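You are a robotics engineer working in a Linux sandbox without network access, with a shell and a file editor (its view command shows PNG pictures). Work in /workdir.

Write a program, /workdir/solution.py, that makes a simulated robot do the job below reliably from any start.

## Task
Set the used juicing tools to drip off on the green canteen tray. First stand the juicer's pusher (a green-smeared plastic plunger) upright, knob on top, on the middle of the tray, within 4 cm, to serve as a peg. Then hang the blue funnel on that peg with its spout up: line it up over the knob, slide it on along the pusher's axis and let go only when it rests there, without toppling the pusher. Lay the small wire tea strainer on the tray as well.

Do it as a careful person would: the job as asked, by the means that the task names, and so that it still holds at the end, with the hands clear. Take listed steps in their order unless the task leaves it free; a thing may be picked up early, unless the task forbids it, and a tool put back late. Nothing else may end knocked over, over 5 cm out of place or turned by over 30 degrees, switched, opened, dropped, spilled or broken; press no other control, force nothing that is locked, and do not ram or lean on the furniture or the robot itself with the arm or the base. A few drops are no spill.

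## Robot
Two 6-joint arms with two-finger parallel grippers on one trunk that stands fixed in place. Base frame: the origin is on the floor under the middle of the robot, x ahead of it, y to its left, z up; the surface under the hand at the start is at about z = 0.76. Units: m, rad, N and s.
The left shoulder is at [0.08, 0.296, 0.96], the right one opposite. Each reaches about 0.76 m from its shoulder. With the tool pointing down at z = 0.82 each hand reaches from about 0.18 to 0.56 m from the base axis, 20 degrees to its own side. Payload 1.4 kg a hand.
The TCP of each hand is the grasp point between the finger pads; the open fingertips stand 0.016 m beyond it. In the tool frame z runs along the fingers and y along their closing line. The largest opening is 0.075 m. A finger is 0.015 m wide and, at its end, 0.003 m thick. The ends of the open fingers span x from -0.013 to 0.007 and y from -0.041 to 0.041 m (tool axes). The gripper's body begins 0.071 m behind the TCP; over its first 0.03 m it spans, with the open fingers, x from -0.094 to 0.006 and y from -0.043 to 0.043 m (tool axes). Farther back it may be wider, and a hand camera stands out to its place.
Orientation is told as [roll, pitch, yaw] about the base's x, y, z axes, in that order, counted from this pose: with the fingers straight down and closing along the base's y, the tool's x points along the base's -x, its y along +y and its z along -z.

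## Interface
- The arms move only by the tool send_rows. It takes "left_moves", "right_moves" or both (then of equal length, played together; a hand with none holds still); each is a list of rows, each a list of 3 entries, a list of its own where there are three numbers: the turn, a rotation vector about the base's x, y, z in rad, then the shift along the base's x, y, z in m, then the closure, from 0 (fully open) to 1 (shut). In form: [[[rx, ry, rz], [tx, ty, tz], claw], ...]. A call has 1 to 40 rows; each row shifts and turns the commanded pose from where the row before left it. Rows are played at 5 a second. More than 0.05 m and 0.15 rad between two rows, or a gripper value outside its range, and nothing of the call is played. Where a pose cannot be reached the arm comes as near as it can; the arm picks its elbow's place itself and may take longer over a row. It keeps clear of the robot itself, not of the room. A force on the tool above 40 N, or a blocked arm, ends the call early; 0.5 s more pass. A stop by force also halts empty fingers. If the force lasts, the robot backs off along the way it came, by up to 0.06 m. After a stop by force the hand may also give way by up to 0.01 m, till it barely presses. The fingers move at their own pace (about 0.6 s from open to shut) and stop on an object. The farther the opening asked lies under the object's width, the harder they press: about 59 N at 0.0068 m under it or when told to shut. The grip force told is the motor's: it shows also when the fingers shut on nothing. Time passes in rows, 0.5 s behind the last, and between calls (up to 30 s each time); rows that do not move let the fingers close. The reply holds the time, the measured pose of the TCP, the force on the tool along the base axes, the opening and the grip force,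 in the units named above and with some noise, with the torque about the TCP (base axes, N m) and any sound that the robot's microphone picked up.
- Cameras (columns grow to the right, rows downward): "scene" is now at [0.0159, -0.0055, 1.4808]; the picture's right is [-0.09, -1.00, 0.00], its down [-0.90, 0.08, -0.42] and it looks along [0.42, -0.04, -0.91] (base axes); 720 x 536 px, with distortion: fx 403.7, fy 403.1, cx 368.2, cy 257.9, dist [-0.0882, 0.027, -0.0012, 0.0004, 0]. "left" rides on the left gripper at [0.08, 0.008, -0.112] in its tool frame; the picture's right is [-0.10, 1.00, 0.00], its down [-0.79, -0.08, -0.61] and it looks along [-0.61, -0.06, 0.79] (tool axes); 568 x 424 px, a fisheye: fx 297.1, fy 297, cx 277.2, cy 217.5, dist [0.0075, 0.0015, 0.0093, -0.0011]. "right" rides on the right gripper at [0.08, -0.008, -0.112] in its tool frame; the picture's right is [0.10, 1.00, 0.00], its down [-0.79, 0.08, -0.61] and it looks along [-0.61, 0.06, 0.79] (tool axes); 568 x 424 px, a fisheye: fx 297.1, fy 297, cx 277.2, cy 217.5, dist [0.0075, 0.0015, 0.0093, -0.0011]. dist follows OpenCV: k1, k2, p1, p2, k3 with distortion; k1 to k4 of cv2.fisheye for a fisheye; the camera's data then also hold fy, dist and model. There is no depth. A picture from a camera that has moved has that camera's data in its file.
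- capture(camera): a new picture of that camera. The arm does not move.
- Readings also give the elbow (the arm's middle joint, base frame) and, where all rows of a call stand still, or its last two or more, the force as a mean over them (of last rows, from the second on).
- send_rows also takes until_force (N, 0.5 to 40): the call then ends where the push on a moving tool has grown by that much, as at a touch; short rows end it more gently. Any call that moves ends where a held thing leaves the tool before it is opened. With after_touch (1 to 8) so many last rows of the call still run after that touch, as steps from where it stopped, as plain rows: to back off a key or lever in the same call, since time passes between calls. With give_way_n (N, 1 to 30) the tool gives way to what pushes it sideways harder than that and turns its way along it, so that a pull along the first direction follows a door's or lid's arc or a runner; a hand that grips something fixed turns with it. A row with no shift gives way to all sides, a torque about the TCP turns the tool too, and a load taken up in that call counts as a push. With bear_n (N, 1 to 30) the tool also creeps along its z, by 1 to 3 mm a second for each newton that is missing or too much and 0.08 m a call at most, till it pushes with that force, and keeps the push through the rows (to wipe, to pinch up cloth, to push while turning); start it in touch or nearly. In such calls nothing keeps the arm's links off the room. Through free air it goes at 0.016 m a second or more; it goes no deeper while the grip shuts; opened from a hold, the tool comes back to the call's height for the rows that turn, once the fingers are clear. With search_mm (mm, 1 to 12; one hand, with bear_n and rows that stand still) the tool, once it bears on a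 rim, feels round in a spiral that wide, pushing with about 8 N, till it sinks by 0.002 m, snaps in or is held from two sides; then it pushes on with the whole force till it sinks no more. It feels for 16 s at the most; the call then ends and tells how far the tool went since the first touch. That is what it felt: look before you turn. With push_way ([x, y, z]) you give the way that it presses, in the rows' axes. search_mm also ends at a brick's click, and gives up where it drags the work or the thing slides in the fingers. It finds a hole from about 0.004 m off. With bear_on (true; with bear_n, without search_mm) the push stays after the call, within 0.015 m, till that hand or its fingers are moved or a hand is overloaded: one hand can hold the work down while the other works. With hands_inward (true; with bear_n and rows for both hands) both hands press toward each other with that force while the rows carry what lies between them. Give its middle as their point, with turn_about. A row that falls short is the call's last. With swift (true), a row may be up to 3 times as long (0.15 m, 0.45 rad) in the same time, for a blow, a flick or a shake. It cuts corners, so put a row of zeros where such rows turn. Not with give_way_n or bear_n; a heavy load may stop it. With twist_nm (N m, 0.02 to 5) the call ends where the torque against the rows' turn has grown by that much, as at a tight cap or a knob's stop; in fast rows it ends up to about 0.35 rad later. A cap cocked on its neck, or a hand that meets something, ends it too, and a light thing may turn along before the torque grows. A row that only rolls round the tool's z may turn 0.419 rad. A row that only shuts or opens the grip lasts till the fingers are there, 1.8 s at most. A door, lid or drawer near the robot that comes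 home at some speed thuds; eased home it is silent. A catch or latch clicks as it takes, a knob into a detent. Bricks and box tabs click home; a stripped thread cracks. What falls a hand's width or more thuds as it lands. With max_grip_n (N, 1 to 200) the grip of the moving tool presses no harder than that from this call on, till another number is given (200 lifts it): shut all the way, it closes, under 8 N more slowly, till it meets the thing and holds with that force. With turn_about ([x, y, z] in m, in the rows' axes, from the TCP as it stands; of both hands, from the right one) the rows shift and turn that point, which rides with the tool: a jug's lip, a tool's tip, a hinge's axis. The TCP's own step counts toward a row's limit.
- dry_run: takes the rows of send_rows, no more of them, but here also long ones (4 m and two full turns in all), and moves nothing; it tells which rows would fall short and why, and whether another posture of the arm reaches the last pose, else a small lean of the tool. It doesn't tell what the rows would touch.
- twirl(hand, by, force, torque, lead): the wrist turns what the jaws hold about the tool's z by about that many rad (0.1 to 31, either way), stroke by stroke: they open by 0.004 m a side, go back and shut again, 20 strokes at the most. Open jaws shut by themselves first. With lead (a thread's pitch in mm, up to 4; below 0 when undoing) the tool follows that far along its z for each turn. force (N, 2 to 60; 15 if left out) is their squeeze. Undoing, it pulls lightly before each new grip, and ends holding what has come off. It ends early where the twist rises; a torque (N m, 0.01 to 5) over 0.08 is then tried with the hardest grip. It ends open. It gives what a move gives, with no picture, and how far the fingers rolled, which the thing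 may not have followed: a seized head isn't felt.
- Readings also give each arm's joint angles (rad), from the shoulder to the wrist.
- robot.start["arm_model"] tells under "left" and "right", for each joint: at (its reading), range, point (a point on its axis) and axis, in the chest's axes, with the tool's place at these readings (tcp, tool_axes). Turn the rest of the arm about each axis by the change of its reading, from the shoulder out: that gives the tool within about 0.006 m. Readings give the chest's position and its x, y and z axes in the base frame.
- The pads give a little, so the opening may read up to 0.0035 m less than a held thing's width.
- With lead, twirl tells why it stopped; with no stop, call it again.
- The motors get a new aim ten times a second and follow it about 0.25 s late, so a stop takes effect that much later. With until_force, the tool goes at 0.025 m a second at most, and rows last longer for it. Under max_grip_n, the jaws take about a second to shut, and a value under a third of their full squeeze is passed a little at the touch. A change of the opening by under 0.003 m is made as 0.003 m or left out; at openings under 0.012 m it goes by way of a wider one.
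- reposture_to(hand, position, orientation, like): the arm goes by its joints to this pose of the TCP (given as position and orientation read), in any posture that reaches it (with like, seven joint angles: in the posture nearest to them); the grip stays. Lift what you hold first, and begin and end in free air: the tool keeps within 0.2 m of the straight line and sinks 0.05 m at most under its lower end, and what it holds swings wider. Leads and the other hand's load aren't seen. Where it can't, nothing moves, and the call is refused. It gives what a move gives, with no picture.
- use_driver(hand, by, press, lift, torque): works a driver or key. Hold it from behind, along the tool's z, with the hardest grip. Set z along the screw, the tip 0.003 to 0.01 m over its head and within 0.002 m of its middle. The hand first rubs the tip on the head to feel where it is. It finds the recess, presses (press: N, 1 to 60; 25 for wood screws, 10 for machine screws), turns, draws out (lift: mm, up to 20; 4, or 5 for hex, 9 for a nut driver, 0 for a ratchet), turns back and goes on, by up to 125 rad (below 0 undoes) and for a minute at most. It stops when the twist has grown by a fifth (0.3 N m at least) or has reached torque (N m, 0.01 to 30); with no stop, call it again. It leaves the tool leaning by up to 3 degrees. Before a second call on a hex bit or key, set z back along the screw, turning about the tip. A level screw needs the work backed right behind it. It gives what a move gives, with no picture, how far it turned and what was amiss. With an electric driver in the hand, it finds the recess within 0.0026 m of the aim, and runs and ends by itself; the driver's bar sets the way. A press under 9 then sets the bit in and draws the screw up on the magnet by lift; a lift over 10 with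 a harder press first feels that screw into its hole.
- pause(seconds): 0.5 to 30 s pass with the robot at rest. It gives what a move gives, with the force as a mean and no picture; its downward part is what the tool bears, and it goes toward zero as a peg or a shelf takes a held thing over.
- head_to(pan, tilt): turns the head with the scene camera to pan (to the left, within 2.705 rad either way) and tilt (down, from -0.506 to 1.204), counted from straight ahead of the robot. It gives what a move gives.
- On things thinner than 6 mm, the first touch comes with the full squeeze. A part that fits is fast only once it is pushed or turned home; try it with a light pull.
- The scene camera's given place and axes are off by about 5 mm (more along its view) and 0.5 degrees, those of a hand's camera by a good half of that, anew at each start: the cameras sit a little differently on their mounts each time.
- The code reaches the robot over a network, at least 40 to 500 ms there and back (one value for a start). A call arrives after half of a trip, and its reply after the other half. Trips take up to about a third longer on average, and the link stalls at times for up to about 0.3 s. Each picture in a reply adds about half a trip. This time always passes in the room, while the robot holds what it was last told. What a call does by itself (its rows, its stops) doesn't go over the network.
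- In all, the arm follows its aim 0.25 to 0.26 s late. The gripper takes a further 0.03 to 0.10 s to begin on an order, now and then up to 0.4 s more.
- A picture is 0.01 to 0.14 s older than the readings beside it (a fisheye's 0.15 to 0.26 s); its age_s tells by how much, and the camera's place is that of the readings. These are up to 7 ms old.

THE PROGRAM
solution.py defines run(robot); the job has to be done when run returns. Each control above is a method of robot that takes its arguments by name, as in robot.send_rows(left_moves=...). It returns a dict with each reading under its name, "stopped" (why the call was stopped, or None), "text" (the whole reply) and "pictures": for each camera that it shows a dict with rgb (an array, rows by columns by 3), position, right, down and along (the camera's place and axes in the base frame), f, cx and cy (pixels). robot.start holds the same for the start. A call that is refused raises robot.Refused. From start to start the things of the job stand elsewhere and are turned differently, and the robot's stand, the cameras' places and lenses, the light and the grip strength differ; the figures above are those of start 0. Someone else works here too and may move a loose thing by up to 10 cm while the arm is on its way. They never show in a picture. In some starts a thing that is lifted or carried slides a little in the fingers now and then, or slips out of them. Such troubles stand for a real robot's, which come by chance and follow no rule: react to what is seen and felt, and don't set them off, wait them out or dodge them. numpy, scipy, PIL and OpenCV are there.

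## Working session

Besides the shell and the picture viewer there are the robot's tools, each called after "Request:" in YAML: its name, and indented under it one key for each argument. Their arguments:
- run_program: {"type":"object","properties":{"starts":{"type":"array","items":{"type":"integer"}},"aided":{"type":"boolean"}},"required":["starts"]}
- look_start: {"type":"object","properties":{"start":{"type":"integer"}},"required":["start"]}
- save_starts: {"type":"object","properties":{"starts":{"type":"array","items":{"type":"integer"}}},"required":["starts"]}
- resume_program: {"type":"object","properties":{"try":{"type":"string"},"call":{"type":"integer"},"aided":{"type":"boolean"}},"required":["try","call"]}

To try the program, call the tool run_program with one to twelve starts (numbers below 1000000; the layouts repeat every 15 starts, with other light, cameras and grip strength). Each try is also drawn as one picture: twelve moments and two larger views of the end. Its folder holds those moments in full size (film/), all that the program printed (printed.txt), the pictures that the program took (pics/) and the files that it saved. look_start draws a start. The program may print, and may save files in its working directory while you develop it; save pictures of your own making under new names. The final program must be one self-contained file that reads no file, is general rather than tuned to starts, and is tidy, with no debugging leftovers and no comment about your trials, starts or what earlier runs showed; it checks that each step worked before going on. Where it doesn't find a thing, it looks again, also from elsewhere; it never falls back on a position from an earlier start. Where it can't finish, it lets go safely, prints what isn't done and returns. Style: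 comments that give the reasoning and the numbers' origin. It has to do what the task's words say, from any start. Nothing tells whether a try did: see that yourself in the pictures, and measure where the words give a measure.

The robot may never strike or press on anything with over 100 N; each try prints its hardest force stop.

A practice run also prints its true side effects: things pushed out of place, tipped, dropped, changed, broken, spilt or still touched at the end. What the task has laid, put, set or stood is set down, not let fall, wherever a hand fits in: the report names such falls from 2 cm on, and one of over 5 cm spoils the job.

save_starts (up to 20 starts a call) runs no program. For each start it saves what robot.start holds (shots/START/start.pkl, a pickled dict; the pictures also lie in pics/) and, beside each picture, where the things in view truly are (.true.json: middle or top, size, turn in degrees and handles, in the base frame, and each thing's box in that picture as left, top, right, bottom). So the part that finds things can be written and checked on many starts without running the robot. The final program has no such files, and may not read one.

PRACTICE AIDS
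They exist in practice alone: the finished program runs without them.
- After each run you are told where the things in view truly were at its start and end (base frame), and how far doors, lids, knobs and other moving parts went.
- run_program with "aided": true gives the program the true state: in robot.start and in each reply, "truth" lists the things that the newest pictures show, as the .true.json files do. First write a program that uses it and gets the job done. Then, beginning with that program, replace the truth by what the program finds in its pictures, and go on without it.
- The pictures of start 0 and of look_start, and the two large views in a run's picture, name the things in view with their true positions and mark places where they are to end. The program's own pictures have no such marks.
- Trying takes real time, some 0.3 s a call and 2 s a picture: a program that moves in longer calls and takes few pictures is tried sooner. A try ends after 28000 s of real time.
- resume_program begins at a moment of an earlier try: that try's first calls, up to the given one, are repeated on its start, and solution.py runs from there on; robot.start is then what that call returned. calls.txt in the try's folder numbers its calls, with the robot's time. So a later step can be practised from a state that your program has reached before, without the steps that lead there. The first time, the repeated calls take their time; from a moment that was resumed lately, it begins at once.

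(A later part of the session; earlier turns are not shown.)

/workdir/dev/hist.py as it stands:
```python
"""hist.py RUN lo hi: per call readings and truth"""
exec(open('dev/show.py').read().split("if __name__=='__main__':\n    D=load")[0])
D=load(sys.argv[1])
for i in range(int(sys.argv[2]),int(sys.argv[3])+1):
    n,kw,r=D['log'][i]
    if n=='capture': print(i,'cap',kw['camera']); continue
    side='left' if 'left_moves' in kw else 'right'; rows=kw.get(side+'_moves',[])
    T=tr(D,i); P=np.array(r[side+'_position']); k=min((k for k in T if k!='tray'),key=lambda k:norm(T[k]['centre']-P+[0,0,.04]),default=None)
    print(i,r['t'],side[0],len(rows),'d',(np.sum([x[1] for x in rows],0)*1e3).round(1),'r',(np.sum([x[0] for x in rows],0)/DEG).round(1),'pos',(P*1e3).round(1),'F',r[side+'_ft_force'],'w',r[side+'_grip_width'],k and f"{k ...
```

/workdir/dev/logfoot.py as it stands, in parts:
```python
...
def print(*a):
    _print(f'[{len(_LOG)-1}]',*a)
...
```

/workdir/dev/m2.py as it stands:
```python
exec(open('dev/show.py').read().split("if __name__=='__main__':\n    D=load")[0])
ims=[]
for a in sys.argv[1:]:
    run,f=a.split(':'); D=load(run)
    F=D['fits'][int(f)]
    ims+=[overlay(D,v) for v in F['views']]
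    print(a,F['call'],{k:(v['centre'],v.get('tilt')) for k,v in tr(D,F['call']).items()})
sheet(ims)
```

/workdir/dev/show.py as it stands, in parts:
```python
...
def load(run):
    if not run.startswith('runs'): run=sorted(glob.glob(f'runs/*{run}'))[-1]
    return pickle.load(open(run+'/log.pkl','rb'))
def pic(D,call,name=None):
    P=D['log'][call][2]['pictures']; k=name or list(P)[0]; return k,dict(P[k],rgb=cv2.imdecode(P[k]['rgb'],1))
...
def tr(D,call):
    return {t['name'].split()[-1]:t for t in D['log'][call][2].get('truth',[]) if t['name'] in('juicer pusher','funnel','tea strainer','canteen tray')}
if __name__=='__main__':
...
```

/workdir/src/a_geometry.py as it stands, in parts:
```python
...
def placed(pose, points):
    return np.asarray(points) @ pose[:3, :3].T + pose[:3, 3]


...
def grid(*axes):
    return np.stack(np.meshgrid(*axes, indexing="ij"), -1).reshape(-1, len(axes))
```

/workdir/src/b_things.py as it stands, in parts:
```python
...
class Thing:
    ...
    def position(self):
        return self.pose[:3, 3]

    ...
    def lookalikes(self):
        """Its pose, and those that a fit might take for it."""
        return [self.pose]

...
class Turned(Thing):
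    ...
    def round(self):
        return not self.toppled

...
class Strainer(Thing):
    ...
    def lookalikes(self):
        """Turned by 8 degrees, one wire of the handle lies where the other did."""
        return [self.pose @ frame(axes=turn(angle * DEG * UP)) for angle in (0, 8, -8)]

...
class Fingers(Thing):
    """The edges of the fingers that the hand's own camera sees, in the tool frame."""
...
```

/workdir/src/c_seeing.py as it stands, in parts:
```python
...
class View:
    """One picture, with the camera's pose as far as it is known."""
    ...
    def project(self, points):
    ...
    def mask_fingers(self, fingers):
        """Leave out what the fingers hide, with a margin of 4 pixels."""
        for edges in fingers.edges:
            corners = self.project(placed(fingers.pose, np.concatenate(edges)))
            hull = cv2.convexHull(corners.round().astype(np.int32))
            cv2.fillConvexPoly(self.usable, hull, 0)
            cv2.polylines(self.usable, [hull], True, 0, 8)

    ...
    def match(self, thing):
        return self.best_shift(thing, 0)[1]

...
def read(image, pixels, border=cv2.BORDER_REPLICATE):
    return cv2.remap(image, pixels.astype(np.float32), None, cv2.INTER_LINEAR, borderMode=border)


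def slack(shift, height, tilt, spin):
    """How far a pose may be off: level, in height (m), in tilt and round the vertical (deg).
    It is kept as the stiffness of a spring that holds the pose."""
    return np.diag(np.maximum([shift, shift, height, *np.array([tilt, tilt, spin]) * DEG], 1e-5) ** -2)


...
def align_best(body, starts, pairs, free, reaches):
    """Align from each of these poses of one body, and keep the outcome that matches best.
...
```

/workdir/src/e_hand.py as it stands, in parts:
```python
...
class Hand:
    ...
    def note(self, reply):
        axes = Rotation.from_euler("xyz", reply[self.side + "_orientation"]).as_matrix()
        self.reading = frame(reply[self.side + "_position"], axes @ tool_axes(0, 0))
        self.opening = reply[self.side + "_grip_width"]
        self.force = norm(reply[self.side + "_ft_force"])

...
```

```bash
cd /workdir && python3 dev/hist.py runs/010_start51 47 172 | grep -v cap | cut -c1-190; python3 - <<'EOF'
import sys
sys.argv=['x']
exec(open('/workdir/dev/show.py').read().split("if __name__=='__main__':\n    D=load")[0])
D=load('runs/010_start51')
for c in (48,52,56,60,66,72,78,83,84,88,90,94,100,114,120,130):
    r=D['log'][c][2]
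    if D['log'][c][0]!='capture': print(c,r['left_joint angles'],[l for l in r['text'].split('\n') if 'reach' in l or 'short' in l])
EOF
```

```text
48 121.0 l 31 d [-118.9 -320.9  -10.5] r [  56.4  -40.4 -106.5] pos [ 470.4 -147.5  852.3] F [-4.3, 7.7, 0.0] w 0.0479 p[0.482, -0.138, 0.836] 82 
52 124.9 l 7 d [ 14.2 -37.5   3.7] r [ 0.5 -4.8  5.8] pos [ 486.9 -185.6  855.6] F [-4.2, 7.6, -0.1] w 0.0479 p[0.499, -0.174, 0.839] 81 
56 128.5 l 6 d [  6.7  20.6 -21. ] r [-1.6 -2.8 -3.7] pos [ 489.6 -163.4  820.2] F [3.0, -5.6, -2.1] w 0.0479 p[0.5, -0.155, 0.803] 82 
57 129.9 l 4 d [ 1.9 -1.8 14.5] r [-1.3 -0.7 -0.8] pos [ 491.  -165.1  832.8] F [2.5, -5.3, -2.2] w 0.0479 p[0.501, -0.157, 0.815] 83 
58 131.2 l 3 d [0.1 0.1 2.4] r [-0.1  0.1 -0. ] pos [ 491.4 -165.6  834.8] F [2.3, -4.4, -1.9] w 0.0479 p[0.501, -0.157, 0.817] 83 
59 132.6 l 4 d [  0.    0.  -11.5] r [0. 0. 0.] pos [ 492.7 -167.6  836. ] F [2.2, -3.3, 0.2] w 0.0479 p[0.503, -0.16, 0.819] 84 
60 133.8 l 3 d [ 0.  0. -2.] r [0. 0. 0.] pos [ 492.7 -166.7  834.2] F [1.5, -3.0, -0.5] w 0.0479 p[0.503, -0.159, 0.817] 84 
61 135.1 l 3 d [ 0.  0. -2.] r [0. 0. 0.] pos [ 492.6 -166.4  832.8] F [-0.6, -0.7, -0.2] w 0.0479 p[0.503, -0.159, 0.816] 84 
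62 136.3 l 3 d [ 0.  0. -2.] r [0. 0. 0.] pos [ 492.7 -166.3  832.6] F [-0.3, 0.1, 0.0] w 0.0479 p[0.503, -0.158, 0.816] 84 
63 137.5 l 3 d [ 0.  0. -2.] r [0. 0. 0.] pos [ 492.9 -166.2  832.3] F [-1.5, 2.2, 1.0] w 0.0479 p[0.503, -0.158, 0.815] 84 
64 138.8 l 3 d [ 0.  0. -2.] r [0. 0. 0.] pos [ 493.4 -167.1  832.3] F [-1.3, 0.5, 2.2] w 0.0479 p[0.504, -0.159, 0.816] 84 
65 140.0 l 3 d [ 0.  0. -2.] r [0. 0. 0.] pos [ 493.7 -167.2  831.9] F [-0.1, -0.6, 0.7] w 0.0479 p[0.504, -0.159, 0.815] 84 
66 141.3 l 3 d [ 0.  0. -2.] r [0. 0. 0.] pos [ 493.7 -167.1  827.9] F [-0.6, -0.3, 1.2] w 0.0479 p[0.504, -0.159, 0.811] 84 
67 142.5 l 3 d [ 0.  0. -2.] r [0. 0. 0.] pos [ 494.  -167.2  827.5] F [-0.6, -0.3, 1.7] w 0.0479 p[0.504, -0.159, 0.811] 85 
68 143.7 l 3 d [ 0.  0. -2.] r [0. 0. 0.] pos [ 494.1 -167.1  825.4] F [-0.2, -0.3, 0.3] w 0.0479 p[0.505, -0.159, 0.808] 85 
69 145.0 l 3 d [ 0.  0. -2.] r [0. 0. 0.] pos [ 493.8 -167.2  822.2] F [-0.7, -0.4, 1.1] w 0.0479 p[0.505, -0.159, 0.805] 84 
70 146.2 l 3 d [ 0.  0. -2.] r [0. 0. 0.] pos [ 493.9 -167.3  821.5] F [-0.2, -1.6, 1.3] w 0.0479 p[0.505, -0.159, 0.804] 85 
71 147.4 l 3 d [ 0.  0. -2.] r [0. 0. 0.] pos [ 494.  -167.3  819.7] F [-0.3, -0.1, 1.8] w 0.0479 p[0.505, -0.159, 0.803] 85 
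72 148.7 l 3 d [ 0.  0. -2.] r [0. 0. 0.] pos [ 493.9 -167.   817. ] F [0.0, 0.5, 1.8] w 0.0479 p[0.505, -0.159, 0.8] 84 
73 149.9 l 3 d [ 0.  0. -2.] r [0. 0. 0.] pos [ 494.1 -167.1  815.4] F [-1.6, -0.1, 1.0] w 0.0479 p[0.505, -0.159, 0.799] 85 
74 151.2 l 3 d [ 0.  0. -2.] r [0. 0. 0.] pos [ 493.8 -166.8  812.6] F [-0.7, 0.6, 0.8] w 0.0479 p[0.505, -0.159, 0.796] 84 
75 152.4 l 3 d [ 0.  0. -2.] r [0. 0. 0.] pos [ 494.2 -167.5  811.9] F [-2.0, 1.9, 2.3] w 0.0479 p[0.505, -0.159, 0.795] 85 
76 153.7 l 3 d [ 0.  0. -2.] r [0. 0. 0.] pos [ 494.6 -168.   812. ] F [-1.3, 1.2, 1.3] w 0.0479 p[0.506, -0.16, 0.795] 85 
77 154.9 l 3 d [ 0.  0. -2.] r [0. 0. 0.] pos [ 494.8 -168.4  811.9] F [-1.9, 1.2, 2.5] w 0.0479 p[0.506, -0.16, 0.795] 85 
78 156.1 l 3 d [ 0.  0. -2.] r [0. 0. 0.] pos [ 495.5 -169.   811.8] F [-1.6, 2.6, 2.2] w 0.0479 p[0.507, -0.161, 0.796] 85 
79 157.4 l 3 d [0. 0. 3.] r [0. 0. 0.] pos [ 495.6 -168.9  812. ] F [-0.8, 0.9, 1.5] w 0.0479 p[0.507, -0.161, 0.796] 85 
83 161.1 l 7 d [ 0.   0.  42.9] r [0. 0. 0.] pos [ 490.8 -162.4  828. ] F [-0.2, 0.0, -3.3] w 0.0479 p[0.501, -0.154, 0.81] 83 
84 162.7 l 5 d [ 4.4 -6.8 25.1] r [-2.2 -1.4 -0. ] pos [ 496.6 -169.9  852.6] F [3.1, -3.1, -3.6] w 0.0479 p[0.507, -0.162, 0.834] 85 
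88 166.2 l 5 d [18.8 -0.6 -4.2] r [ 1.8 -4.5  0.8] pos [ 514.6 -175.4  868.2] F [-2.9, 5.3, -0.4] w 0.0479 p[0.525, -0.169, 0.851] 85 
89 167.7 l 4 d [ -0.6   5.5 -16.9] r [1.9 0.8 0.2] pos [ 515.  -171.5  853.9] F [-3.0, 2.0, 0.4] w 0.0479 p[0.526, -0.165, 0.837] 84 
90 168.9 l 3 d [-0.9  1.3 -3.5] r [0.2 0.3 0.3] pos [ 514.5 -170.1  850.4] F [-3.2, 4.5, 0.7] w 0.0479 p[0.525, -0.163, 0.834] 83 
94 172.1 l 4 d [ -0.3   3.  -16.5] r [-0.4 -2.5 -1.3] pos [ 514.2 -166.9  830.7] F [1.2, -0.8, -0.8] w 0.0479 p[0.525, -0.16, 0.814] 83 
95 173.3 l 3 d [-1.2 -0.7  4.6] r [-0.4 -0.3 -0.4] pos [ 512.5 -164.2  824.3] F [5.1, -6.3, -2.2] w 0.0479 p[0.524, -0.157, 0.807] 83 
96 174.8 l 4 d [ 0.3 -3.7 10.9] r [-0.9 -0.1 -0.2] pos [ 511.9 -164.5  824.9] F [1.6, -2.2, -3.1] w 0.0479 p[0.523, -0.157, 0.807] 83 
97 176.2 l 4 d [ 1.  -3.5 10.1] r [-1.  -0.4 -0.1] pos [ 513.5 -168.2  835.7] F [0.9, -1.6, -3.2] w 0.0479 p[0.525, -0.161, 0.818] 83 
98 177.7 l 4 d [  0.    0.  -12.1] r [0. 0. 0.] pos [ 515.2 -170.5  837.9] F [0.7, -0.8, -1.0] w 0.0479 p[0.527, -0.163, 0.821] 84 
99 178.9 l 3 d [ 0.  0. -2.] r [0. 0. 0.] pos [ 515.3 -170.8  838. ] F [-1.2, -1.2, -0.3] w 0.0479 p[0.527, -0.163, 0.821] 84 
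100 180.2 l 3 d [ 0.  0. -2.] r [0. 0. 0.] pos [ 515.7 -171.2  838.6] F [-1.0, 1.2, 0.3] w 0.0479 p[0.528, -0.164, 0.822] 85 
101 181.4 l 3 d [ 0.  0. -2.] r [0. 0. 0.] pos [ 516.2 -171.6  839.3] F [-1.4, 0.2, 1.2] w 0.0479 p[0.528, -0.164, 0.822] 85 
102 182.7 l 3 d [ 0.  0. -2.] r [0. 0. 0.] pos [ 516.6 -172.3  839.4] F [-1.7, 0.2, 0.2] w 0.0479 p[0.529, -0.165, 0.823] 85 
103 183.9 l 3 d [ 0.  0. -2.] r [0. 0. 0.] pos [ 516.8 -172.1  837.7] F [-0.7, 1.9, 1.6] w 0.0479 p[0.529, -0.165, 0.821] 85 
104 185.1 l 3 d [ 0.  0. -2.] r [0. 0. 0.] pos [ 516.5 -172.9  837.5] F [-0.1, 0.1, 0.7] w 0.0479 p[0.529, -0.165, 0.821] 85 
105 186.3 l 3 d [0. 0. 6.] r [0. 0. 0.] pos [ 516.6 -172.6  837.5] F [0.2, 1.0, -0.1] w 0.0479 p[0.529, -0.165, 0.82] 85 
109 189.8 l 5 d [ 0.   0.  23.8] r [0. 0. 0.] pos [ 513.5 -168.2  837.8] F [-0.4, -0.5, -2.5] w 0.0479 p[0.525, -0.16, 0.819] 83 
110 191.4 l 5 d [ 2.9 -4.7 21.7] r [-1.8 -1.1 -0.1] pos [ 516.9 -172.8  859.9] F [0.1, 0.7, -2.8] w 0.0479 p[0.529, -0.165, 0.841] 85 
114 194.9 l 5 d [2.1 1.5 0. ] r [ 1.2 -6.1 -0.4] pos [ 521.7 -173.5  866.4] F [5.7, -6.4, -2.4] w 0.0479 p[0.536, -0.166, 0.848] 85 
115 196.1 l 3 d [-6.   2.2 -3. ] r [ 1.  -0.1  0.3] pos [ 515.  -171.9  862.8] F [3.6, -5.4, -1.8] w 0.0479 p[0.529, -0.164, 0.845] 84 
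119 200.2 l 8 d [ 33.7   0.3 -44.2] r [-1.3 -1.6  0.4] pos [ 546.5 -172.3  833.9] F [-4.8, 4.8, 1.3] w 0.0479 p[0.559, -0.167, 0.817] 86 
120 201.6 l 4 d [  1.7   2.  -12.2] r [ 0.4  0.9 -0.1] pos [ 547.8 -170.3  822.6] F [-4.6, 5.5, 1.2] w 0.0479 p[0.56, -0.165, 0.806] 85 
121 202.9 l 3 d [ 0.5  0.1 -1.5] r [ 0.1  0.5 -0.2] pos [ 549.5 -170.8  821.5] F [-3.5, 6.2, 1.3] w 0.0479 p[0.562, -0.165, 0.805] 86 
122 204.1 l 3 d [-1.4 -0.1 -0.6] r [0.4 0.2 0.3] pos [ 549.1 -171.2  821.8] F [-4.5, 5.8, 1.1] w 0.0479 p[0.562, -0.165, 0.805] 85 
123 205.3 l 3 d [-0.9  0.5 -1.4] r [ 0.1 -0.1  0.2] pos [ 548.4 -171.1  821. ] F [-2.2, 2.8, 0.5] w 0.0479 p[0.562, -0.164, 0.804] 85 
124 206.8 l 4 d [  0.    0.  -12.4] r [0. 0. 0.] pos [ 548.5 -170.6  812.1] F [-4.0, 5.0, 2.6] w 0.0479 p[0.562, -0.164, 0.796] 85 
125 208.0 l 3 d [ 0.  0. -2.] r [0. 0. 0.] pos [ 549.1 -171.2  812. ] F [-4.3, 6.4, 2.6] w 0.0479 p[0.563, -0.164, 0.796] 85 
126 209.2 l 3 d [ 0.  0. -2.] r [0. 0. 0.] pos [ 549.8 -171.6  812.1] F [-4.1, 4.4, 3.9] w 0.0479 p[0.563, -0.165, 0.796] 86 
127 210.5 l 3 d [ 0.  0. -2.] r [0. 0. 0.] pos [ 550.3 -171.9  812.1] F [-4.0, 5.4, 2.9] w 0.0479 p[0.564, -0.165, 0.796] 86 
128 211.7 l 3 d [ 0.  0. -2.] r [0. 0. 0.] pos [ 551.3 -172.4  811.9] F [-4.8, 5.8, 2.3] w 0.0479 p[0.565, -0.166, 0.796] 86 
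129 213.0 l 3 d [ 0.  0. -2.] r [0. 0. 0.] pos [ 551.7 -172.9  812. ] F [-3.5, 3.7, 3.0] w 0.0479 p[0.566, -0.166, 0.796] 86 
130 214.2 l 3 d [ 0.  0. -2.] r [0. 0. 0.] pos [ 552.2 -173.4  812.1] F [-4.1, 5.7, 4.4] w 0.0479 p[0.566, -0.166, 0.796] 86 
131 215.5 l 3 d [0. 0. 6.] r [0. 0. 0.] pos [ 552.8 -173.4  812.4] F [-0.4, 2.3, 1.4] w 0.0479 p[0.566, -0.166, 0.796] 86 
135 219.1 l 6 d [ 0.   0.  38.4] r [0. 0. 0.] pos [ 548.2 -168.8  825.1] F [4.3, -4.4, -4.5] w 0.0479 p[0.562, -0.161, 0.807] 84 
136 220.7 l 5 d [ 4.3 -4.8 25.4] r [-2.2 -1.7  0.1] pos [ 550.3 -171.3  842.5] F [1.7, -1.1, -3.1] w 0.0479 p[0.564, -0.164, 0.824] 85 
137 221.9 l 3 d [ 2. -2.  8.] r [-0.9 -0.9  0. ] pos [ 551.8 -172.6  849. ] F [-1.1, -0.2, -2.9] w 0.0479 p[0.565, -0.166, 0.83] 86 
138 223.2 l 3 d [0. 0. 0.] r [0. 0. 0.] pos [ 551.9 -172.6  849.2] F [0.2, -0.1, -2.1] w 0.0479 p[0.565, -0.166, 0.831] 86 
139 233.8 l 29 d [ 12.5 359.3 -25.5] r [-45.6  54.7 105.7] pos [568.9 178.5 852.8] F [-4.7, 0.7, -0.5] w 0.0479 p[0.563, 0.179, 0.842] 82 
140 235.0 l 3 d [0. 0. 0.] r [0. 0. 0.] pos [568.9 178.5 852.7] F [-5.0, 1.3, -1.0] w 0.0479 p[0.563, 0.18, 0.842] 82 
141 236.3 l 3 d [ 0.  0. -2.] r [0. 0. 0.] pos [568.  178.9 850.1] F [-1.4, 0.4, -0.8] w 0.0479 p[0.562, 0.18, 0.84] 82 
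142 237.5 l 3 d [ 0.  0. -2.] r [0. 0. 0.] pos [568.1 178.9 848.5] F [1.7, -1.0, 0.3] w 0.0479 p[0.562, 0.18, 0.838] 82 
143 238.7 l 3 d [ 0.  0. -2.] r [0. 0. 0.] pos [567.3 179.2 844.7] F [2.0, -0.8, 0.7] w 0.0479 p[0.561, 0.18, 0.834] 82 
144 240.0 l 3 d [ 0.  0. -2.] r [0. 0. 0.] pos [567.4 179.6 842.9] F [1.5, -0.9, 0.7] w 0.0479 p[0.562, 0.18, 0.832] 82 
145 241.2 l 3 d [ 0.  0. -2.] r [0. 0. 0.] pos [566.4 179.5 838. ] F [-0.9, 0.7, -1.2] w 0.0479 p[0.561, 0.181, 0.828] 82 
146 242.5 l 3 d [ 0.  0. -2.] r [0. 0. 0.] pos [566.4 179.5 837.9] F [-2.0, -0.4, -0.1] w 0.0479 p[0.561, 0.181, 0.828] 82 
147 243.7 l 3 d [ 0.  0. -2.] r [0. 0. 0.] pos [567.6 179.6 836.8] F [2.4, -1.9, -0.4] w 0.0479 p[0.562, 0.181, 0.826] 82 
148 244.9 l 3 d [ 0.  0. -2.] r [0. 0. 0.] pos [567.  179.8 833. ] F [3.8, -1.8, 0.0] w 0.0479 p[0.561, 0.181, 0.822] 82 
149 246.2 l 3 d [ 0.  0. -2.] r [0. 0. 0.] pos [567.1 179.8 831.2] F [3.0, -0.7, 0.7] w 0.0479 p[0.561, 0.181, 0.82] 82 
150 247.4 l 3 d [ 0.  0. -2.] r [0. 0. 0.] pos [567.5 179.7 830.3] F [1.7, -0.6, -0.2] w 0.0479 p[0.562, 0.181, 0.82] 82 
151 248.7 l 3 d [ 0.  0. -2.] r [0. 0. 0.] pos [568.  179.6 829.8] F [2.4, -1.7, 0.6] w 0.0479 p[0.562, 0.181, 0.819] 82 
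152 249.9 l 3 d [ 0.  0. -2.] r [0. 0. 0.] pos [569.  179.5 829.3] F [2.1, -1.1, 1.0] w 0.0479 p[0.563, 0.181, 0.819] 82 
153 251.1 l 3 d [ 0.  0. -2.] r [0. 0. 0.] pos [569.1 179.5 827.6] F [1.4, -1.3, 0.7] w 0.0479 p[0.563, 0.181, 0.817] 82 
154 252.4 l 3 d [ 0.  0. -2.] r [0. 0. 0.] pos [567.2 179.8 822.4] F [2.0, -1.5, 0.2] w 0.0479 p[0.561, 0.181, 0.812] 82 
155 253.6 l 3 d [ 0.  0. -2.] r [0. 0. 0.] pos [567.9 179.8 822.3] F [0.6, -0.2, -0.1] w 0.0479 p[0.562, 0.181, 0.812] 82 
156 254.8 l 3 d [ 0.  0. -2.] r [0. 0. 0.] pos [568.4 179.5 821.4] F [0.1, 0.0, 0.1] w 0.0479 p[0.563, 0.181, 0.811] 82 
157 256.1 l 3 d [ 0.  0. -2.] r [0. 0. 0.] pos [568.9 179.9 819.1] F [1.1, -0.2, 0.5] w 0.0479 p[0.563, 0.181, 0.809] 82 
158 257.3 l 3 d [ 0.  0. -2.] r [0. 0. 0.] pos [569.1 179.4 818.4] F [1.7, -0.1, 0.6] w 0.0479 p[0.564, 0.181, 0.808] 82 
159 258.6 l 3 d [ 0.  0. -2.] r [0. 0. 0.] pos [567.9 179.9 814.4] F [1.5, -0.1, 0.8] w 0.0479 p[0.563, 0.181, 0.804] 82 
160 259.8 l 3 d [ 0.  0. -2.] r [0. 0. 0.] pos [568.  179.9 813. ] F [-0.9, -0.3, 0.7] w 0.0479 p[0.563, 0.181, 0.803] 82 
161 261.1 l 3 d [ 0.  0. -2.] r [0. 0. 0.] pos [569.  179.5 811.4] F [0.8, -0.2, 0.2] w 0.0479 p[0.564, 0.181, 0.801] 82 
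162 262.3 l 3 d [ 0.  0. -2.] r [0. 0. 0.] pos [569.2 179.5 810. ] F [0.8, -0.6, 0.4] w 0.0479 p[0.564, 0.181, 0.8] 82 
163 263.5 l 3 d [ 0.  0. -2.] r [0. 0. 0.] pos [568.9 179.8 808. ] F [0.4, -0.7, 0.0] w 0.0479 p[0.564, 0.181, 0.798] 82 
164 264.7 l 3 d [ 0.  0. -2.] r [0. 0. 0.] pos [569.1 179.8 806. ] F [0.8, -0.5, 0.6] w 0.0479 p[0.564, 0.181, 0.796] 82 
165 266.0 l 3 d [ 0.  0. -2.] r [0. 0. 0.] pos [568.8 180.  804.3] F [-1.3, -0.4, 0.6] w 0.0479 p[0.563, 0.182, 0.794] 82 
166 267.2 l 3 d [ 0.  0. -2.] r [0. 0. 0.] pos [569.  179.7 802.1] F [0.7, -0.2, 1.4] w 0.0479 p[0.564, 0.182, 0.792] 82 
167 268.4 l 3 d [ 0.  0. -2.] r [0. 0. 0.] pos [569.2 179.9 801.9] F [-0.5, 0.6, 1.4] w 0.0479 p[0.564, 0.182, 0.792] 82 
168 269.7 l 3 d [ 0.  0. -2.] r [0. 0. 0.] pos [569.3 179.7 801.8] F [0.3, -0.3, 1.8] w 0.0479 p[0.564, 0.182, 0.792] 82 
169 270.9 l 3 d [ 0.  0. -2.] r [0. 0. 0.] pos [570.8 179.7 801.6] F [1.7, -0.4, 2.4] w 0.0479 p[0.565, 0.181, 0.792] 83 
170 272.2 l 3 d [0. 0. 3.] r [0. 0. 0.] pos [570.8 179.8 801.8] F [2.8, -0.5, 2.5] w 0.0479 p[0.565, 0.181, 0.792] 83 
171 273.6 l 3 d [0. 0. 0.] r [0. 0. 0.] pos [570.8 179.7 801.7] F [-0.2, -0.6, 1.3] w 0.0689 p[0.566, 0.182, 0.79] 84 
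172 275.8 l 8 d [-10.8  -5.6  50. ] r [0. 0. 0.] pos [555.  177.3 834.7] F [-0.2, 0.4, -2.1] w 0.0689 p[0.566, 0.182, 0.79] 84 
48 [0.934, 0.937, 0.0, 1.155, 0.344, 1.756, -0.894] []
52 [0.981, 1.189, 0.0, 0.696, 0.529, 1.904, -0.831] []
56 [0.953, 1.08, 0.0, 1.079, 0.208, 1.864, -0.911] []
60 [0.949, 1.045, 0.0, 1.114, 0.161, 1.855, -0.922] []
66 [0.948, 1.056, 0.0, 1.122, 0.134, 1.85, -0.92] []
72 [0.948, 1.077, 0.0, 1.131, 0.105, 1.85, -0.92] []
78 [0.948, 1.091, 0.0, 1.133, 0.073, 1.85, -0.922] []
83 [0.946, 1.047, 0.0, 1.122, 0.173, 1.85, -0.923] []
84 [0.946, 1.026, 0.0, 1.084, 0.19, 1.845, -0.923] []
88 [0.941, 1.058, 0.0, 1.023, 0.152, 1.894, -0.976] []
90 [0.937, 1.084, 0.0, 1.028, 0.15, 1.897, -0.986] []
94 [0.937, 1.091, 0.0, 1.124, 0.014, 1.904, -1.021] []
100 [0.937, 1.08, 0.0, 1.134, -0.017, 1.897, -1.026] []
114 [0.944, 1.04, 0.0, 1.183, -0.12, 1.936, -1.107] []
120 [0.909, 1.196, 0.0, 1.094, -0.225, 1.929, -1.136] []
130 [0.908, 1.244, 0.0, 1.059, -0.265, 1.934, -1.138] []
```

```bash
cd /workdir && python3 dev/show.py runs/010_start51 fits 11 12 17
```

```text
(no output)
```

View /workdir/dev/m.png

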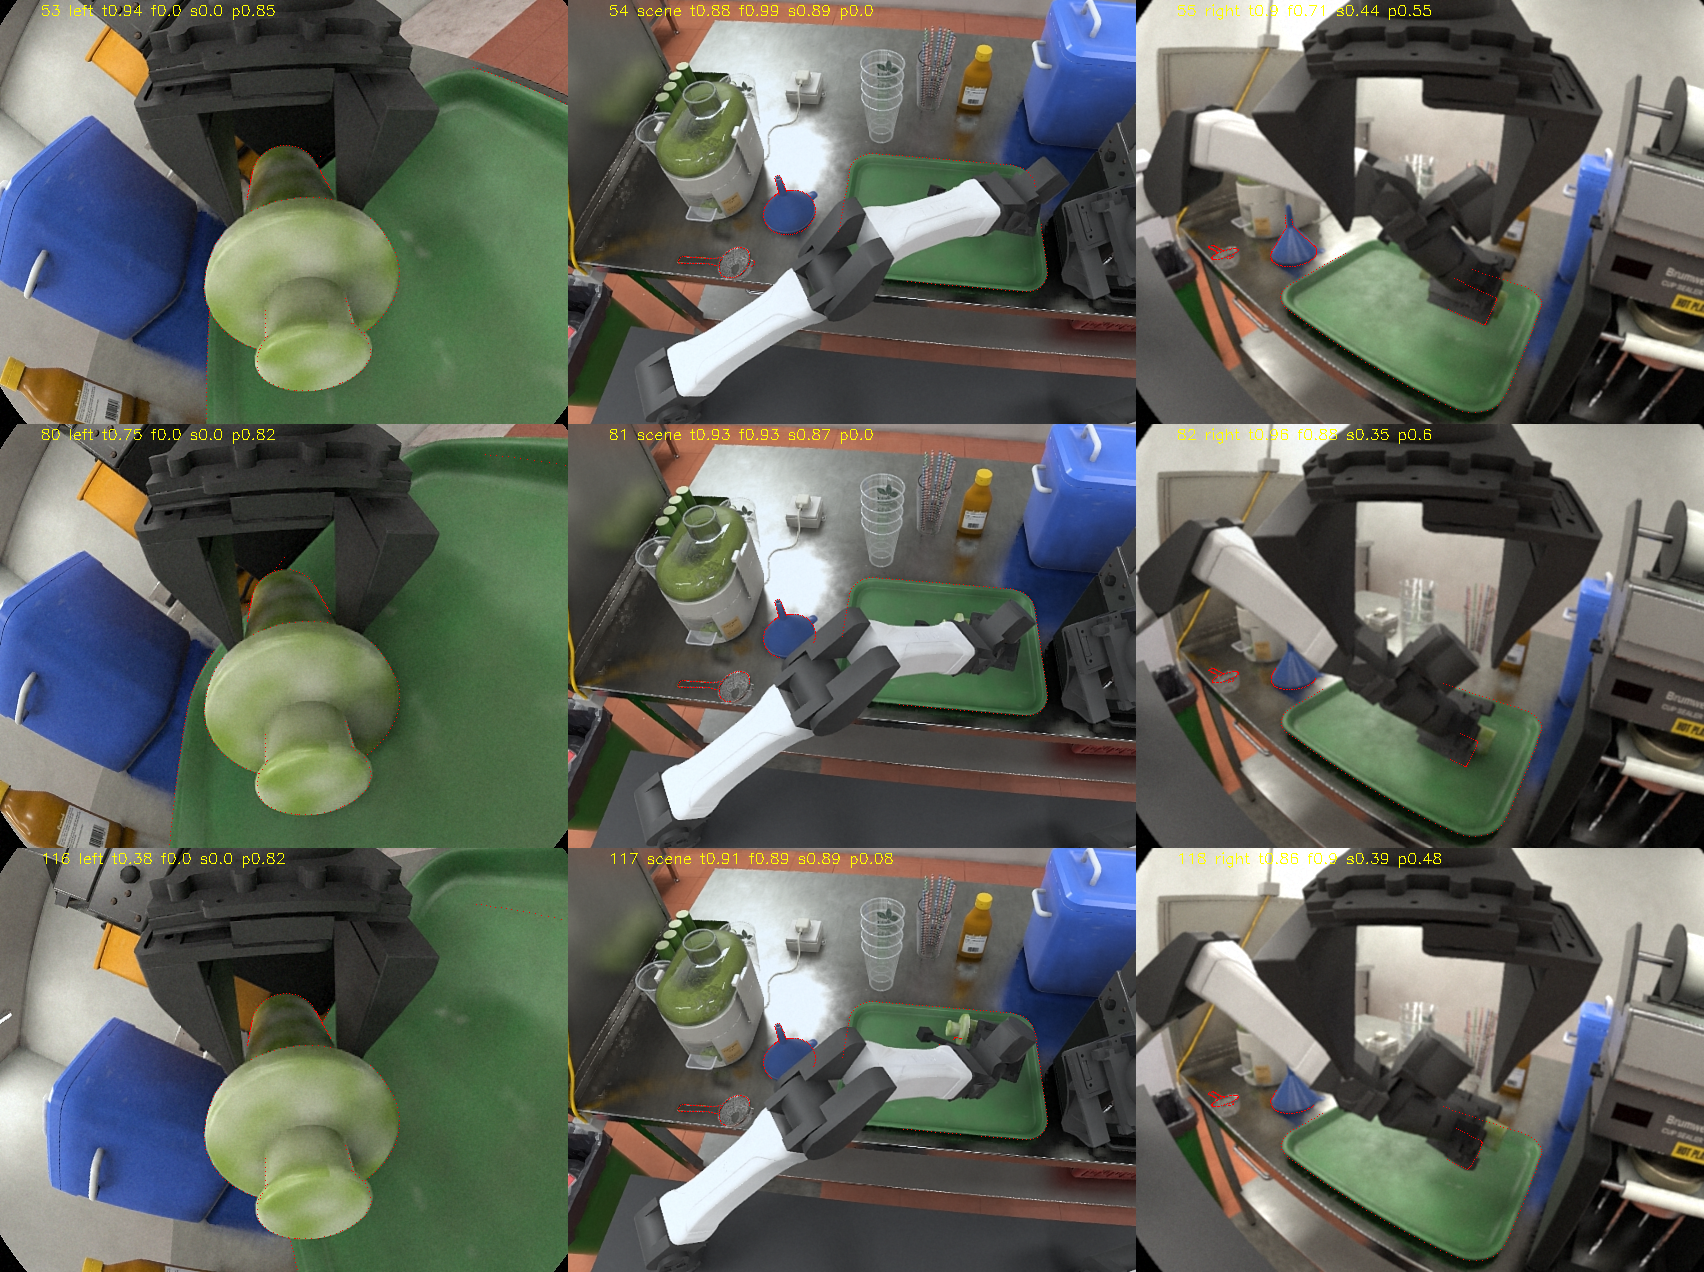

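```bash
cd /workdir && cat > dev/rej.py <<'EOF'
exec(open('dev/show.py').read().split("if __name__=='__main__':\n    D=load")[0])
tot=0
for run in sorted(g for a in sys.argv[1:] for g in glob.glob(a)):
    try: D=load(run)
    except Exception as e: continue
    last=None; first=True
    for i,f in enumerate(D['fits']):
        if f['tag']=='survey': last=f; first=True
        if f['tag'].startswith('watch'):
            n=f['tag'].split()[1]; m=[float(t.split()[1]) for c,t in D['ev'] if c==f['call'] and t.startswith('match')][0]
            tot+=first
            if m<(.35 if n=='strainer' else .49):
                a=tr(D,last['call']).get(n); b=tr(D,f['call']).get(n)
                print(run,f['call'],i,n,m,'first' if first else 'later','moved',a and b and round(norm(np.subtract(a['centre'],b['centre'])),3))
            first=False
print(tot)
EOF
python3 dev/rej.py 'runs/008*' 'runs/009*' 'runs/010*'
```

```text
runs/008_start29 135 19 strainer 0.32 first moved 0.0
runs/008_start29 137 20 strainer 0.31 later moved 0.0
runs/008_start29 154 23 strainer 0.32 first moved 0.0
runs/008_start29 156 24 strainer 0.32 later moved 0.0
runs/008_start30 119 18 strainer 0.28 first moved 0.0
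runs/008_start32 120 18 strainer 0.06 first moved 0.067
runs/008_start32 134 21 strainer 0.22 later moved 0.0
runs/008_start35 116 18 strainer 0.15 first moved 0.081
runs/009_start37 62 9 funnel 0.03 first moved 0.056
runs/009_start44 122 18 strainer 0.33 first moved 0.0
runs/009_start46 231 25 strainer 0.12 first moved 0.07
runs/010_start50 215 34 strainer 0.04 first moved 0.092
runs/010_start52 11 1 pusher 0.1 first moved 0.0
runs/010_start52 183 30 strainer 0.02 first moved 0.072
runs/010_start53 123 20 funnel 0.29 first moved 0.0
runs/010_start53 134 22 funnel 0.01 first moved 0.0
runs/010_start53 220 38 strainer 0.23 first moved 0.057
138
```

```bash
cd /workdir && python3 dev/m2.py runs/010_start52:1 runs/009_start44:18 runs/010_start52:3; python3 dev/show.py runs/010_start52 ev 0 30 | cut -c1-200 | grep -v evidence
```

```text
runs/010_start52:1 11 {'pusher': ([0.517, 0.143, 0.833], 0), 'funnel': ([0.362, 0.147, 0.822], 0), 'strainer': ([0.25, 0.16, 0.784], 0)}
runs/009_start44:18 122 {'pusher': ([0.392, -0.145, 0.837], 0), 'funnel': ([0.399, -0.151, 0.914], 2), 'strainer': ([0.229, 0.336, 0.784], 0)}
runs/010_start52:3 22 {'pusher': ([0.517, 0.143, 0.833], 0), 'funnel': ([0.362, 0.147, 0.822], 0), 'strainer': ([0.25, 0.16, 0.784], 0)}
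8 FIT0 survey t[-5, 6, 0] f[-7, 6, 0] p[-6, 7, 0] s[-6, 6, 0] sup t0.93 f0.92 p0.91 s0.85 | t0.89 f0.95 p0.78 s0.75 | t1.0 f0.91 p0.75 s0.56
8 lid [-0.053  0.434] 15515
8 plan left pusher 0.046 site [0.   0.   0.14] lean 60 z [ 0.66  0.56 -0.5 ] x [-0.38 -0.32 -0.87] 36
8 route [[0.244, 0.35, 1.071], [0.425, 0.119, 1.031], [0.475, 0.119, 0.961]] 0.026 0.03
11 FIT1 watch pusher f[-7, 6, 0] p[-8, 5, 0] s[-6, 6, 0] sup p0.35
11 match 0.1
14 route [[0.395, 0.149, 1.044], [0.25, 0.35, 1.07], [0.25, 0.35, 1.07]] 0.03 0.03
19 FIT2 survey t[-5, 5, 0] f[-7, 5, 0] s[-6, 5, 0] p[-6, 6, 0] sup t0.93 f0.91 s0.86 p0.93 | t0.86 f0.94 s0.79 p0.72 | t0.98 f0.93 s0.54 p0.72
19 plan left pusher 0.042 site [0.   0.   0.14] lean 55 z [ 0.71  0.41 -0.57] x [-0.5  -0.29 -0.82] 36
19 route [[0.249, 0.348, 1.07], [0.422, 0.126, 1.031], [0.472, 0.126, 0.961]] 0.03 0.03
22 FIT3 watch pusher f[-7, 5, 0] s[-6, 5, 0] p[-5, -8, 0] sup t0.02 p0.98
22 match 0.71
24 FIT4 watch pusher f[-7, 5, 0] s[-6, 5, 0] p[-5, -8, 0] sup p1.0
24 match 0.72
26 FIT5 watch pusher f[-7, 5, 0] s[-6, 5, 0] p[-5, -8, 0] sup t0.02 p0.84
26 match 0.68
29 FIT6 watch pusher f[-7, 5, 0] s[-6, 5, 0] p[-4, -7, 0] sup t0.02 p0.88
29 match 0.72
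30 width 0.0304
```

View /workdir/dev/m.png

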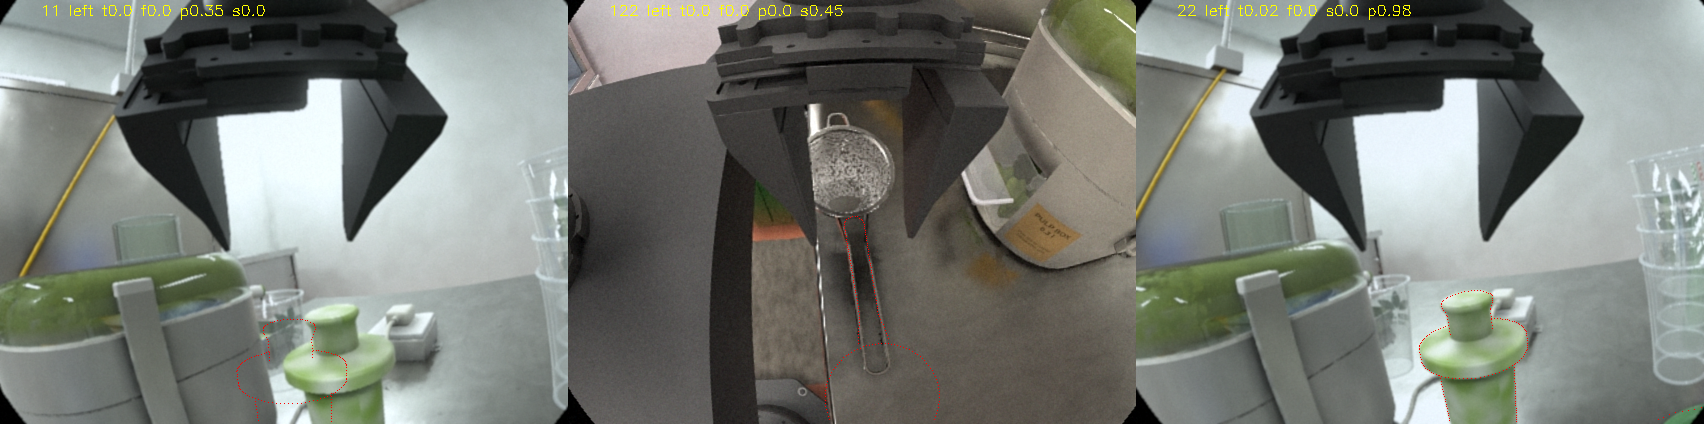

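```bash
cd /workdir && cat dev/t1.py | head -30; cat > dev/t16.py <<'EOF'
"""first watches replayed with other reaches"""
exec(open('dev/show.py').read().split("if __name__=='__main__':\n    D=load")[0])
import time
KIND={k.name:k for k in (Tray,Pusher,Funnel,Strainer)}
R=[(36,12,6,4,3,2),(54,12,6,4,3,2),(72,18,8,4,3,2)]
for run in sorted(g for a in sys.argv[1:] for g in glob.glob(a)):
    D=load(run); last=None; first=True
    for i,f in enumerate(D['fits']):
        if f['tag']=='survey': last=f; first=True
        if f['tag'].startswith('watch') and first:
            first=False
            n=f['tag'].split()[1]; side,p=pic(D,f['call']); k=1+(side=='right')
            pose,reading,_=last['hands'][side]; mount=inv(pose)@last['views'][k]['pose']
            sm=inv(reading)@View(pic(D,last['views'][k]['call'])[1]).stated
            a=tr(D,last['call']).get(n); b=tr(D,f['call']).get(n)
            moved=a and b and round(norm(np.subtract(a['centre'],b['centre'])),3)
            out=[]
            for r in R:
                things={KIND[m]:KIND[m](q.copy()) for m,q in last['things'].items()}
                v=View(p); v.things=things; hp=v.stated@inv(sm)@inv(reading)@pose; v.pose=hp@mount
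                v.mask_fingers(Fingers(hp,D['log'][f['call']-1][2][side+'_grip_width']))
                body = placed(hp, grid([-0.09, 0.008], [-0.055, 0, 0.055], [-0.06, -0.1]))
                cv2.fillConvexPoly(v.usable, cv2.convexHull(v.project(body).astype(np.int32)), 0)
                t=things[KIND[n]]; p0=t.position.copy(); t0=time.time()
                align_best(t,t.lookalikes(),[(v,t),(v,things[Tray])],{v:slack(.005,.005,1.5,1.5),t:slack(.01,.008*t.toppled,6*t.toppled,0 if t.round else 5)},r)
                out.append((round(v.match(t),2),int(1e3*norm(t.position-p0))))
            flag='' if max(o[0] for o in out)-min(o[0] for o in out)<.06 and not moved and out[0][0]>.45 else '  <<<'
            print(run[5:],f['call'],n,'moved',moved,out,flag,flush=True)
EOF
(python3 dev/t16.py 'runs/009*' > /tmp/a1.txt 2>&1 &) ; python3 dev/t16.py 'runs/010*' 'runs/008_start3*' > /tmp/a2.txt 2>&1; sleep 20; cat /tmp/a1.txt /tmp/a2.txt | grep '<<<\|Error' ; cat /tmp/a1.txt /tmp/a2.txt | wc -l; cat /tmp/a1.txt /tmp/a2.txt | grep -v '<<<' | sed 's/.*\[(\([0-9.]*\), \([0-9]*\)).*/\2/' | sort -n | tail -8
```

```text
import pickle,json,glob,sys,time
for f in 'a_geometry b_things c_seeing'.split(): exec(open(f'src/{f}.py').read())
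def truthposes(tr):
    out={}
    for t in tr:
        n=t['name']; a=t.get('yaw',0)*DEG; e=np.array([np.cos(a),np.sin(a),0])
        if n=='juicer pusher': out['pusher']=frame([*t['centre'][:2],t['foot_top_z'][0]])
        if n=='funnel': out['funnel']=frame(np.r_[t['centre'][:2],t['foot_top_z'][0]]-.01*e)
        if n=='tea strainer': out['strainer']=frame(np.r_[t['centre'][:2],t['foot_top_z'][0]]+.046*e,turn((a+np.pi)*UP))
        if n=='canteen tray': out['tray']=frame([*t['centre'][:2],.76],turn(((a+np.pi)%np.pi-np.pi/2)*UP))
    return out
if __name__=='__main__':
  for i in sorted(int(p.split('/')[1]) for p in glob.glob('shots/*')):
    s=pickle.load(open(f'shots/{i}/start.pkl','rb')); T=truthposes(json.load(open(f'shots/{i}/pics/000_scene.true.json'))['things'])
    t0=time.time(); v=View(s['pictures']['scene']); tray=find_tray(v); line=f"{i} tray {(step_between(T['tray'],tray.pose)[[0,1,5]]*[1e3,1e3,57]).round(0)} {v.support(tray):.2f}"
    for kind in(Pusher,Funnel,Strainer):
        res=[]
        for k,p in enumerate(candidates(v,kind,8)):
            th=[kind(frame(p-kind.middle,turn(a*UP))) for a in (np.arange(0,360,10)*DEG if kind is Strainer else [0])]
            sc=[slide_onto_edges(v,t,6 if kind is Strainer else 15) for t in th]; t=th[int(np.argmax(sc))]
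            align([(v,t)],{t:slack(.02,0,0,8 if kind is Strainer else 0)},(4,3,2))
            d=step_between(T[kind.name],t.pose) if kind.name in T else np.full(6,9.)
            res.append((norm(d[:2])<.02,v.best_shift([t],0)[1],v.support(t),v.fill(t),k,d[5]/DEG))
        g=[r for r in res if r[0]]; b=sorted([r for r in res if not r[0]],key=lambda r:-r[1]-r[3])
        f=lambda r:f'{r[1]:.2f}/{r[2]:.2f}/{r[3]:.2f}'
        line+=f" | {kind.name[0]} "+(f(g[0])+f'#{g[0][4]}'+(f' {g[0][5]:.0f}d' if kind is Strainer else '') if g else 'MISS')+' x '+(f(b[0]) if b else '-')
    print(line,f'{time.time()-t0:.1f}s')
009_start37 62 funnel moved 0.056 [(np.float32(0.03), 1), (np.float32(0.68), 32), (np.float32(0.68), 32)]   <<<
009_start40 198 strainer moved 0.0 [(np.float32(0.42), 15), (np.float32(0.36), 13), (np.float32(0.42), 8)]   <<<
009_start44 122 strainer moved 0.0 [(np.float32(0.33), 6), (np.float32(0.41), 17), (np.float32(0.4), 18)]   <<<
009_start46 231 strainer moved 0.07 [(np.float32(0.12), 11), (np.float32(0.17), 13), (np.float32(0.17), 32)]   <<<
008_start32 120 strainer moved 0.067 [(np.float32(0.28), 45), (np.float32(0.32), 49), (np.float32(0.45), 61)]   <<<
008_start35 116 strainer moved 0.081 [(np.float32(0.24), 36), (np.float32(0.19), 46), (np.float32(0.33), 55)]   <<<
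008_start36 123 strainer moved 0.0 [(np.float32(0.58), 15), (np.float32(0.57), 15), (np.float32(0.69), 20)]   <<<
010_start49 285 strainer moved 0.0 [(np.float32(0.58), 2), (np.float32(0.72), 4), (np.float32(0.72), 4)]   <<<
010_start50 215 strainer moved 0.092 [(np.float32(0.04), 1), (np.float32(0.15), 23), (np.float32(0.28), 54)]   <<<
010_start51 416 strainer moved 0.0 [(np.float32(0.42), 7), (np.float32(0.38), 5), (np.float32(0.47), 7)]   <<<
010_start52 11 pusher moved 0.0 [(np.float32(0.1), 2), (np.float32(0.72), 16), (np.float32(0.72), 16)]   <<<
010_start52 183 strainer moved 0.072 [(np.float32(0.02), 1), (np.float32(0.02), 1), (np.float32(0.2), 27)]   <<<
010_start53 123 funnel moved 0.0 [(np.float32(0.29), 7), (np.float32(0.78), 24), (np.float32(0.78), 24)]   <<<
010_start53 134 funnel moved 0.0 [(np.float32(0.01), 0), (np.float32(0.01), 0), (np.float32(0.76), 25)]   <<<
010_start53 220 strainer moved 0.057 [(np.float32(0.28), 10), (np.float32(0.27), 10), (np.float32(0.25), 15)]   <<<
010_start54 93 funnel moved 0.047 [(np.float32(0.79), 43), (np.float32(0.79), 43), (np.float32(0.79), 43)]   <<<
127
010_start53 37 pusher moved 0.0 [(np.float32(0.66), 1), (np.float32(0.66), 1), (np.float32(0.66), 1)] 
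010_start53 92 funnel moved 0.0 [(np.float32(0.73), 3), (np.float32(0.73), 3), (np.float32(0.73), 3)] 
010_start54 11 pusher moved 0.0 [(np.float32(0.73), 0), (np.float32(0.73), 0), (np.float32(0.73), 0)] 
010_start54 120 funnel moved 0.0 [(np.float32(0.83), 1), (np.float32(0.84), 1), (np.float32(0.83), 1)] 
010_start54 171 funnel moved 0.0 [(np.float32(0.83), 1), (np.float32(0.83), 1), (np.float32(0.83), 1)] 
010_start54 222 strainer moved 0.0 [(np.float32(0.55), 4), (np.float32(0.56), 4), (np.float32(0.55), 4)] 
010_start54 245 strainer moved 0.0 [(np.float32(0.66), 6), (np.float32(0.66), 6), (np.float32(0.66), 6)] 
010_start54 42 pusher moved 0.0 [(np.float32(0.68), 3), (np.float32(0.68), 3), (np.float32(0.68), 3)] 
```

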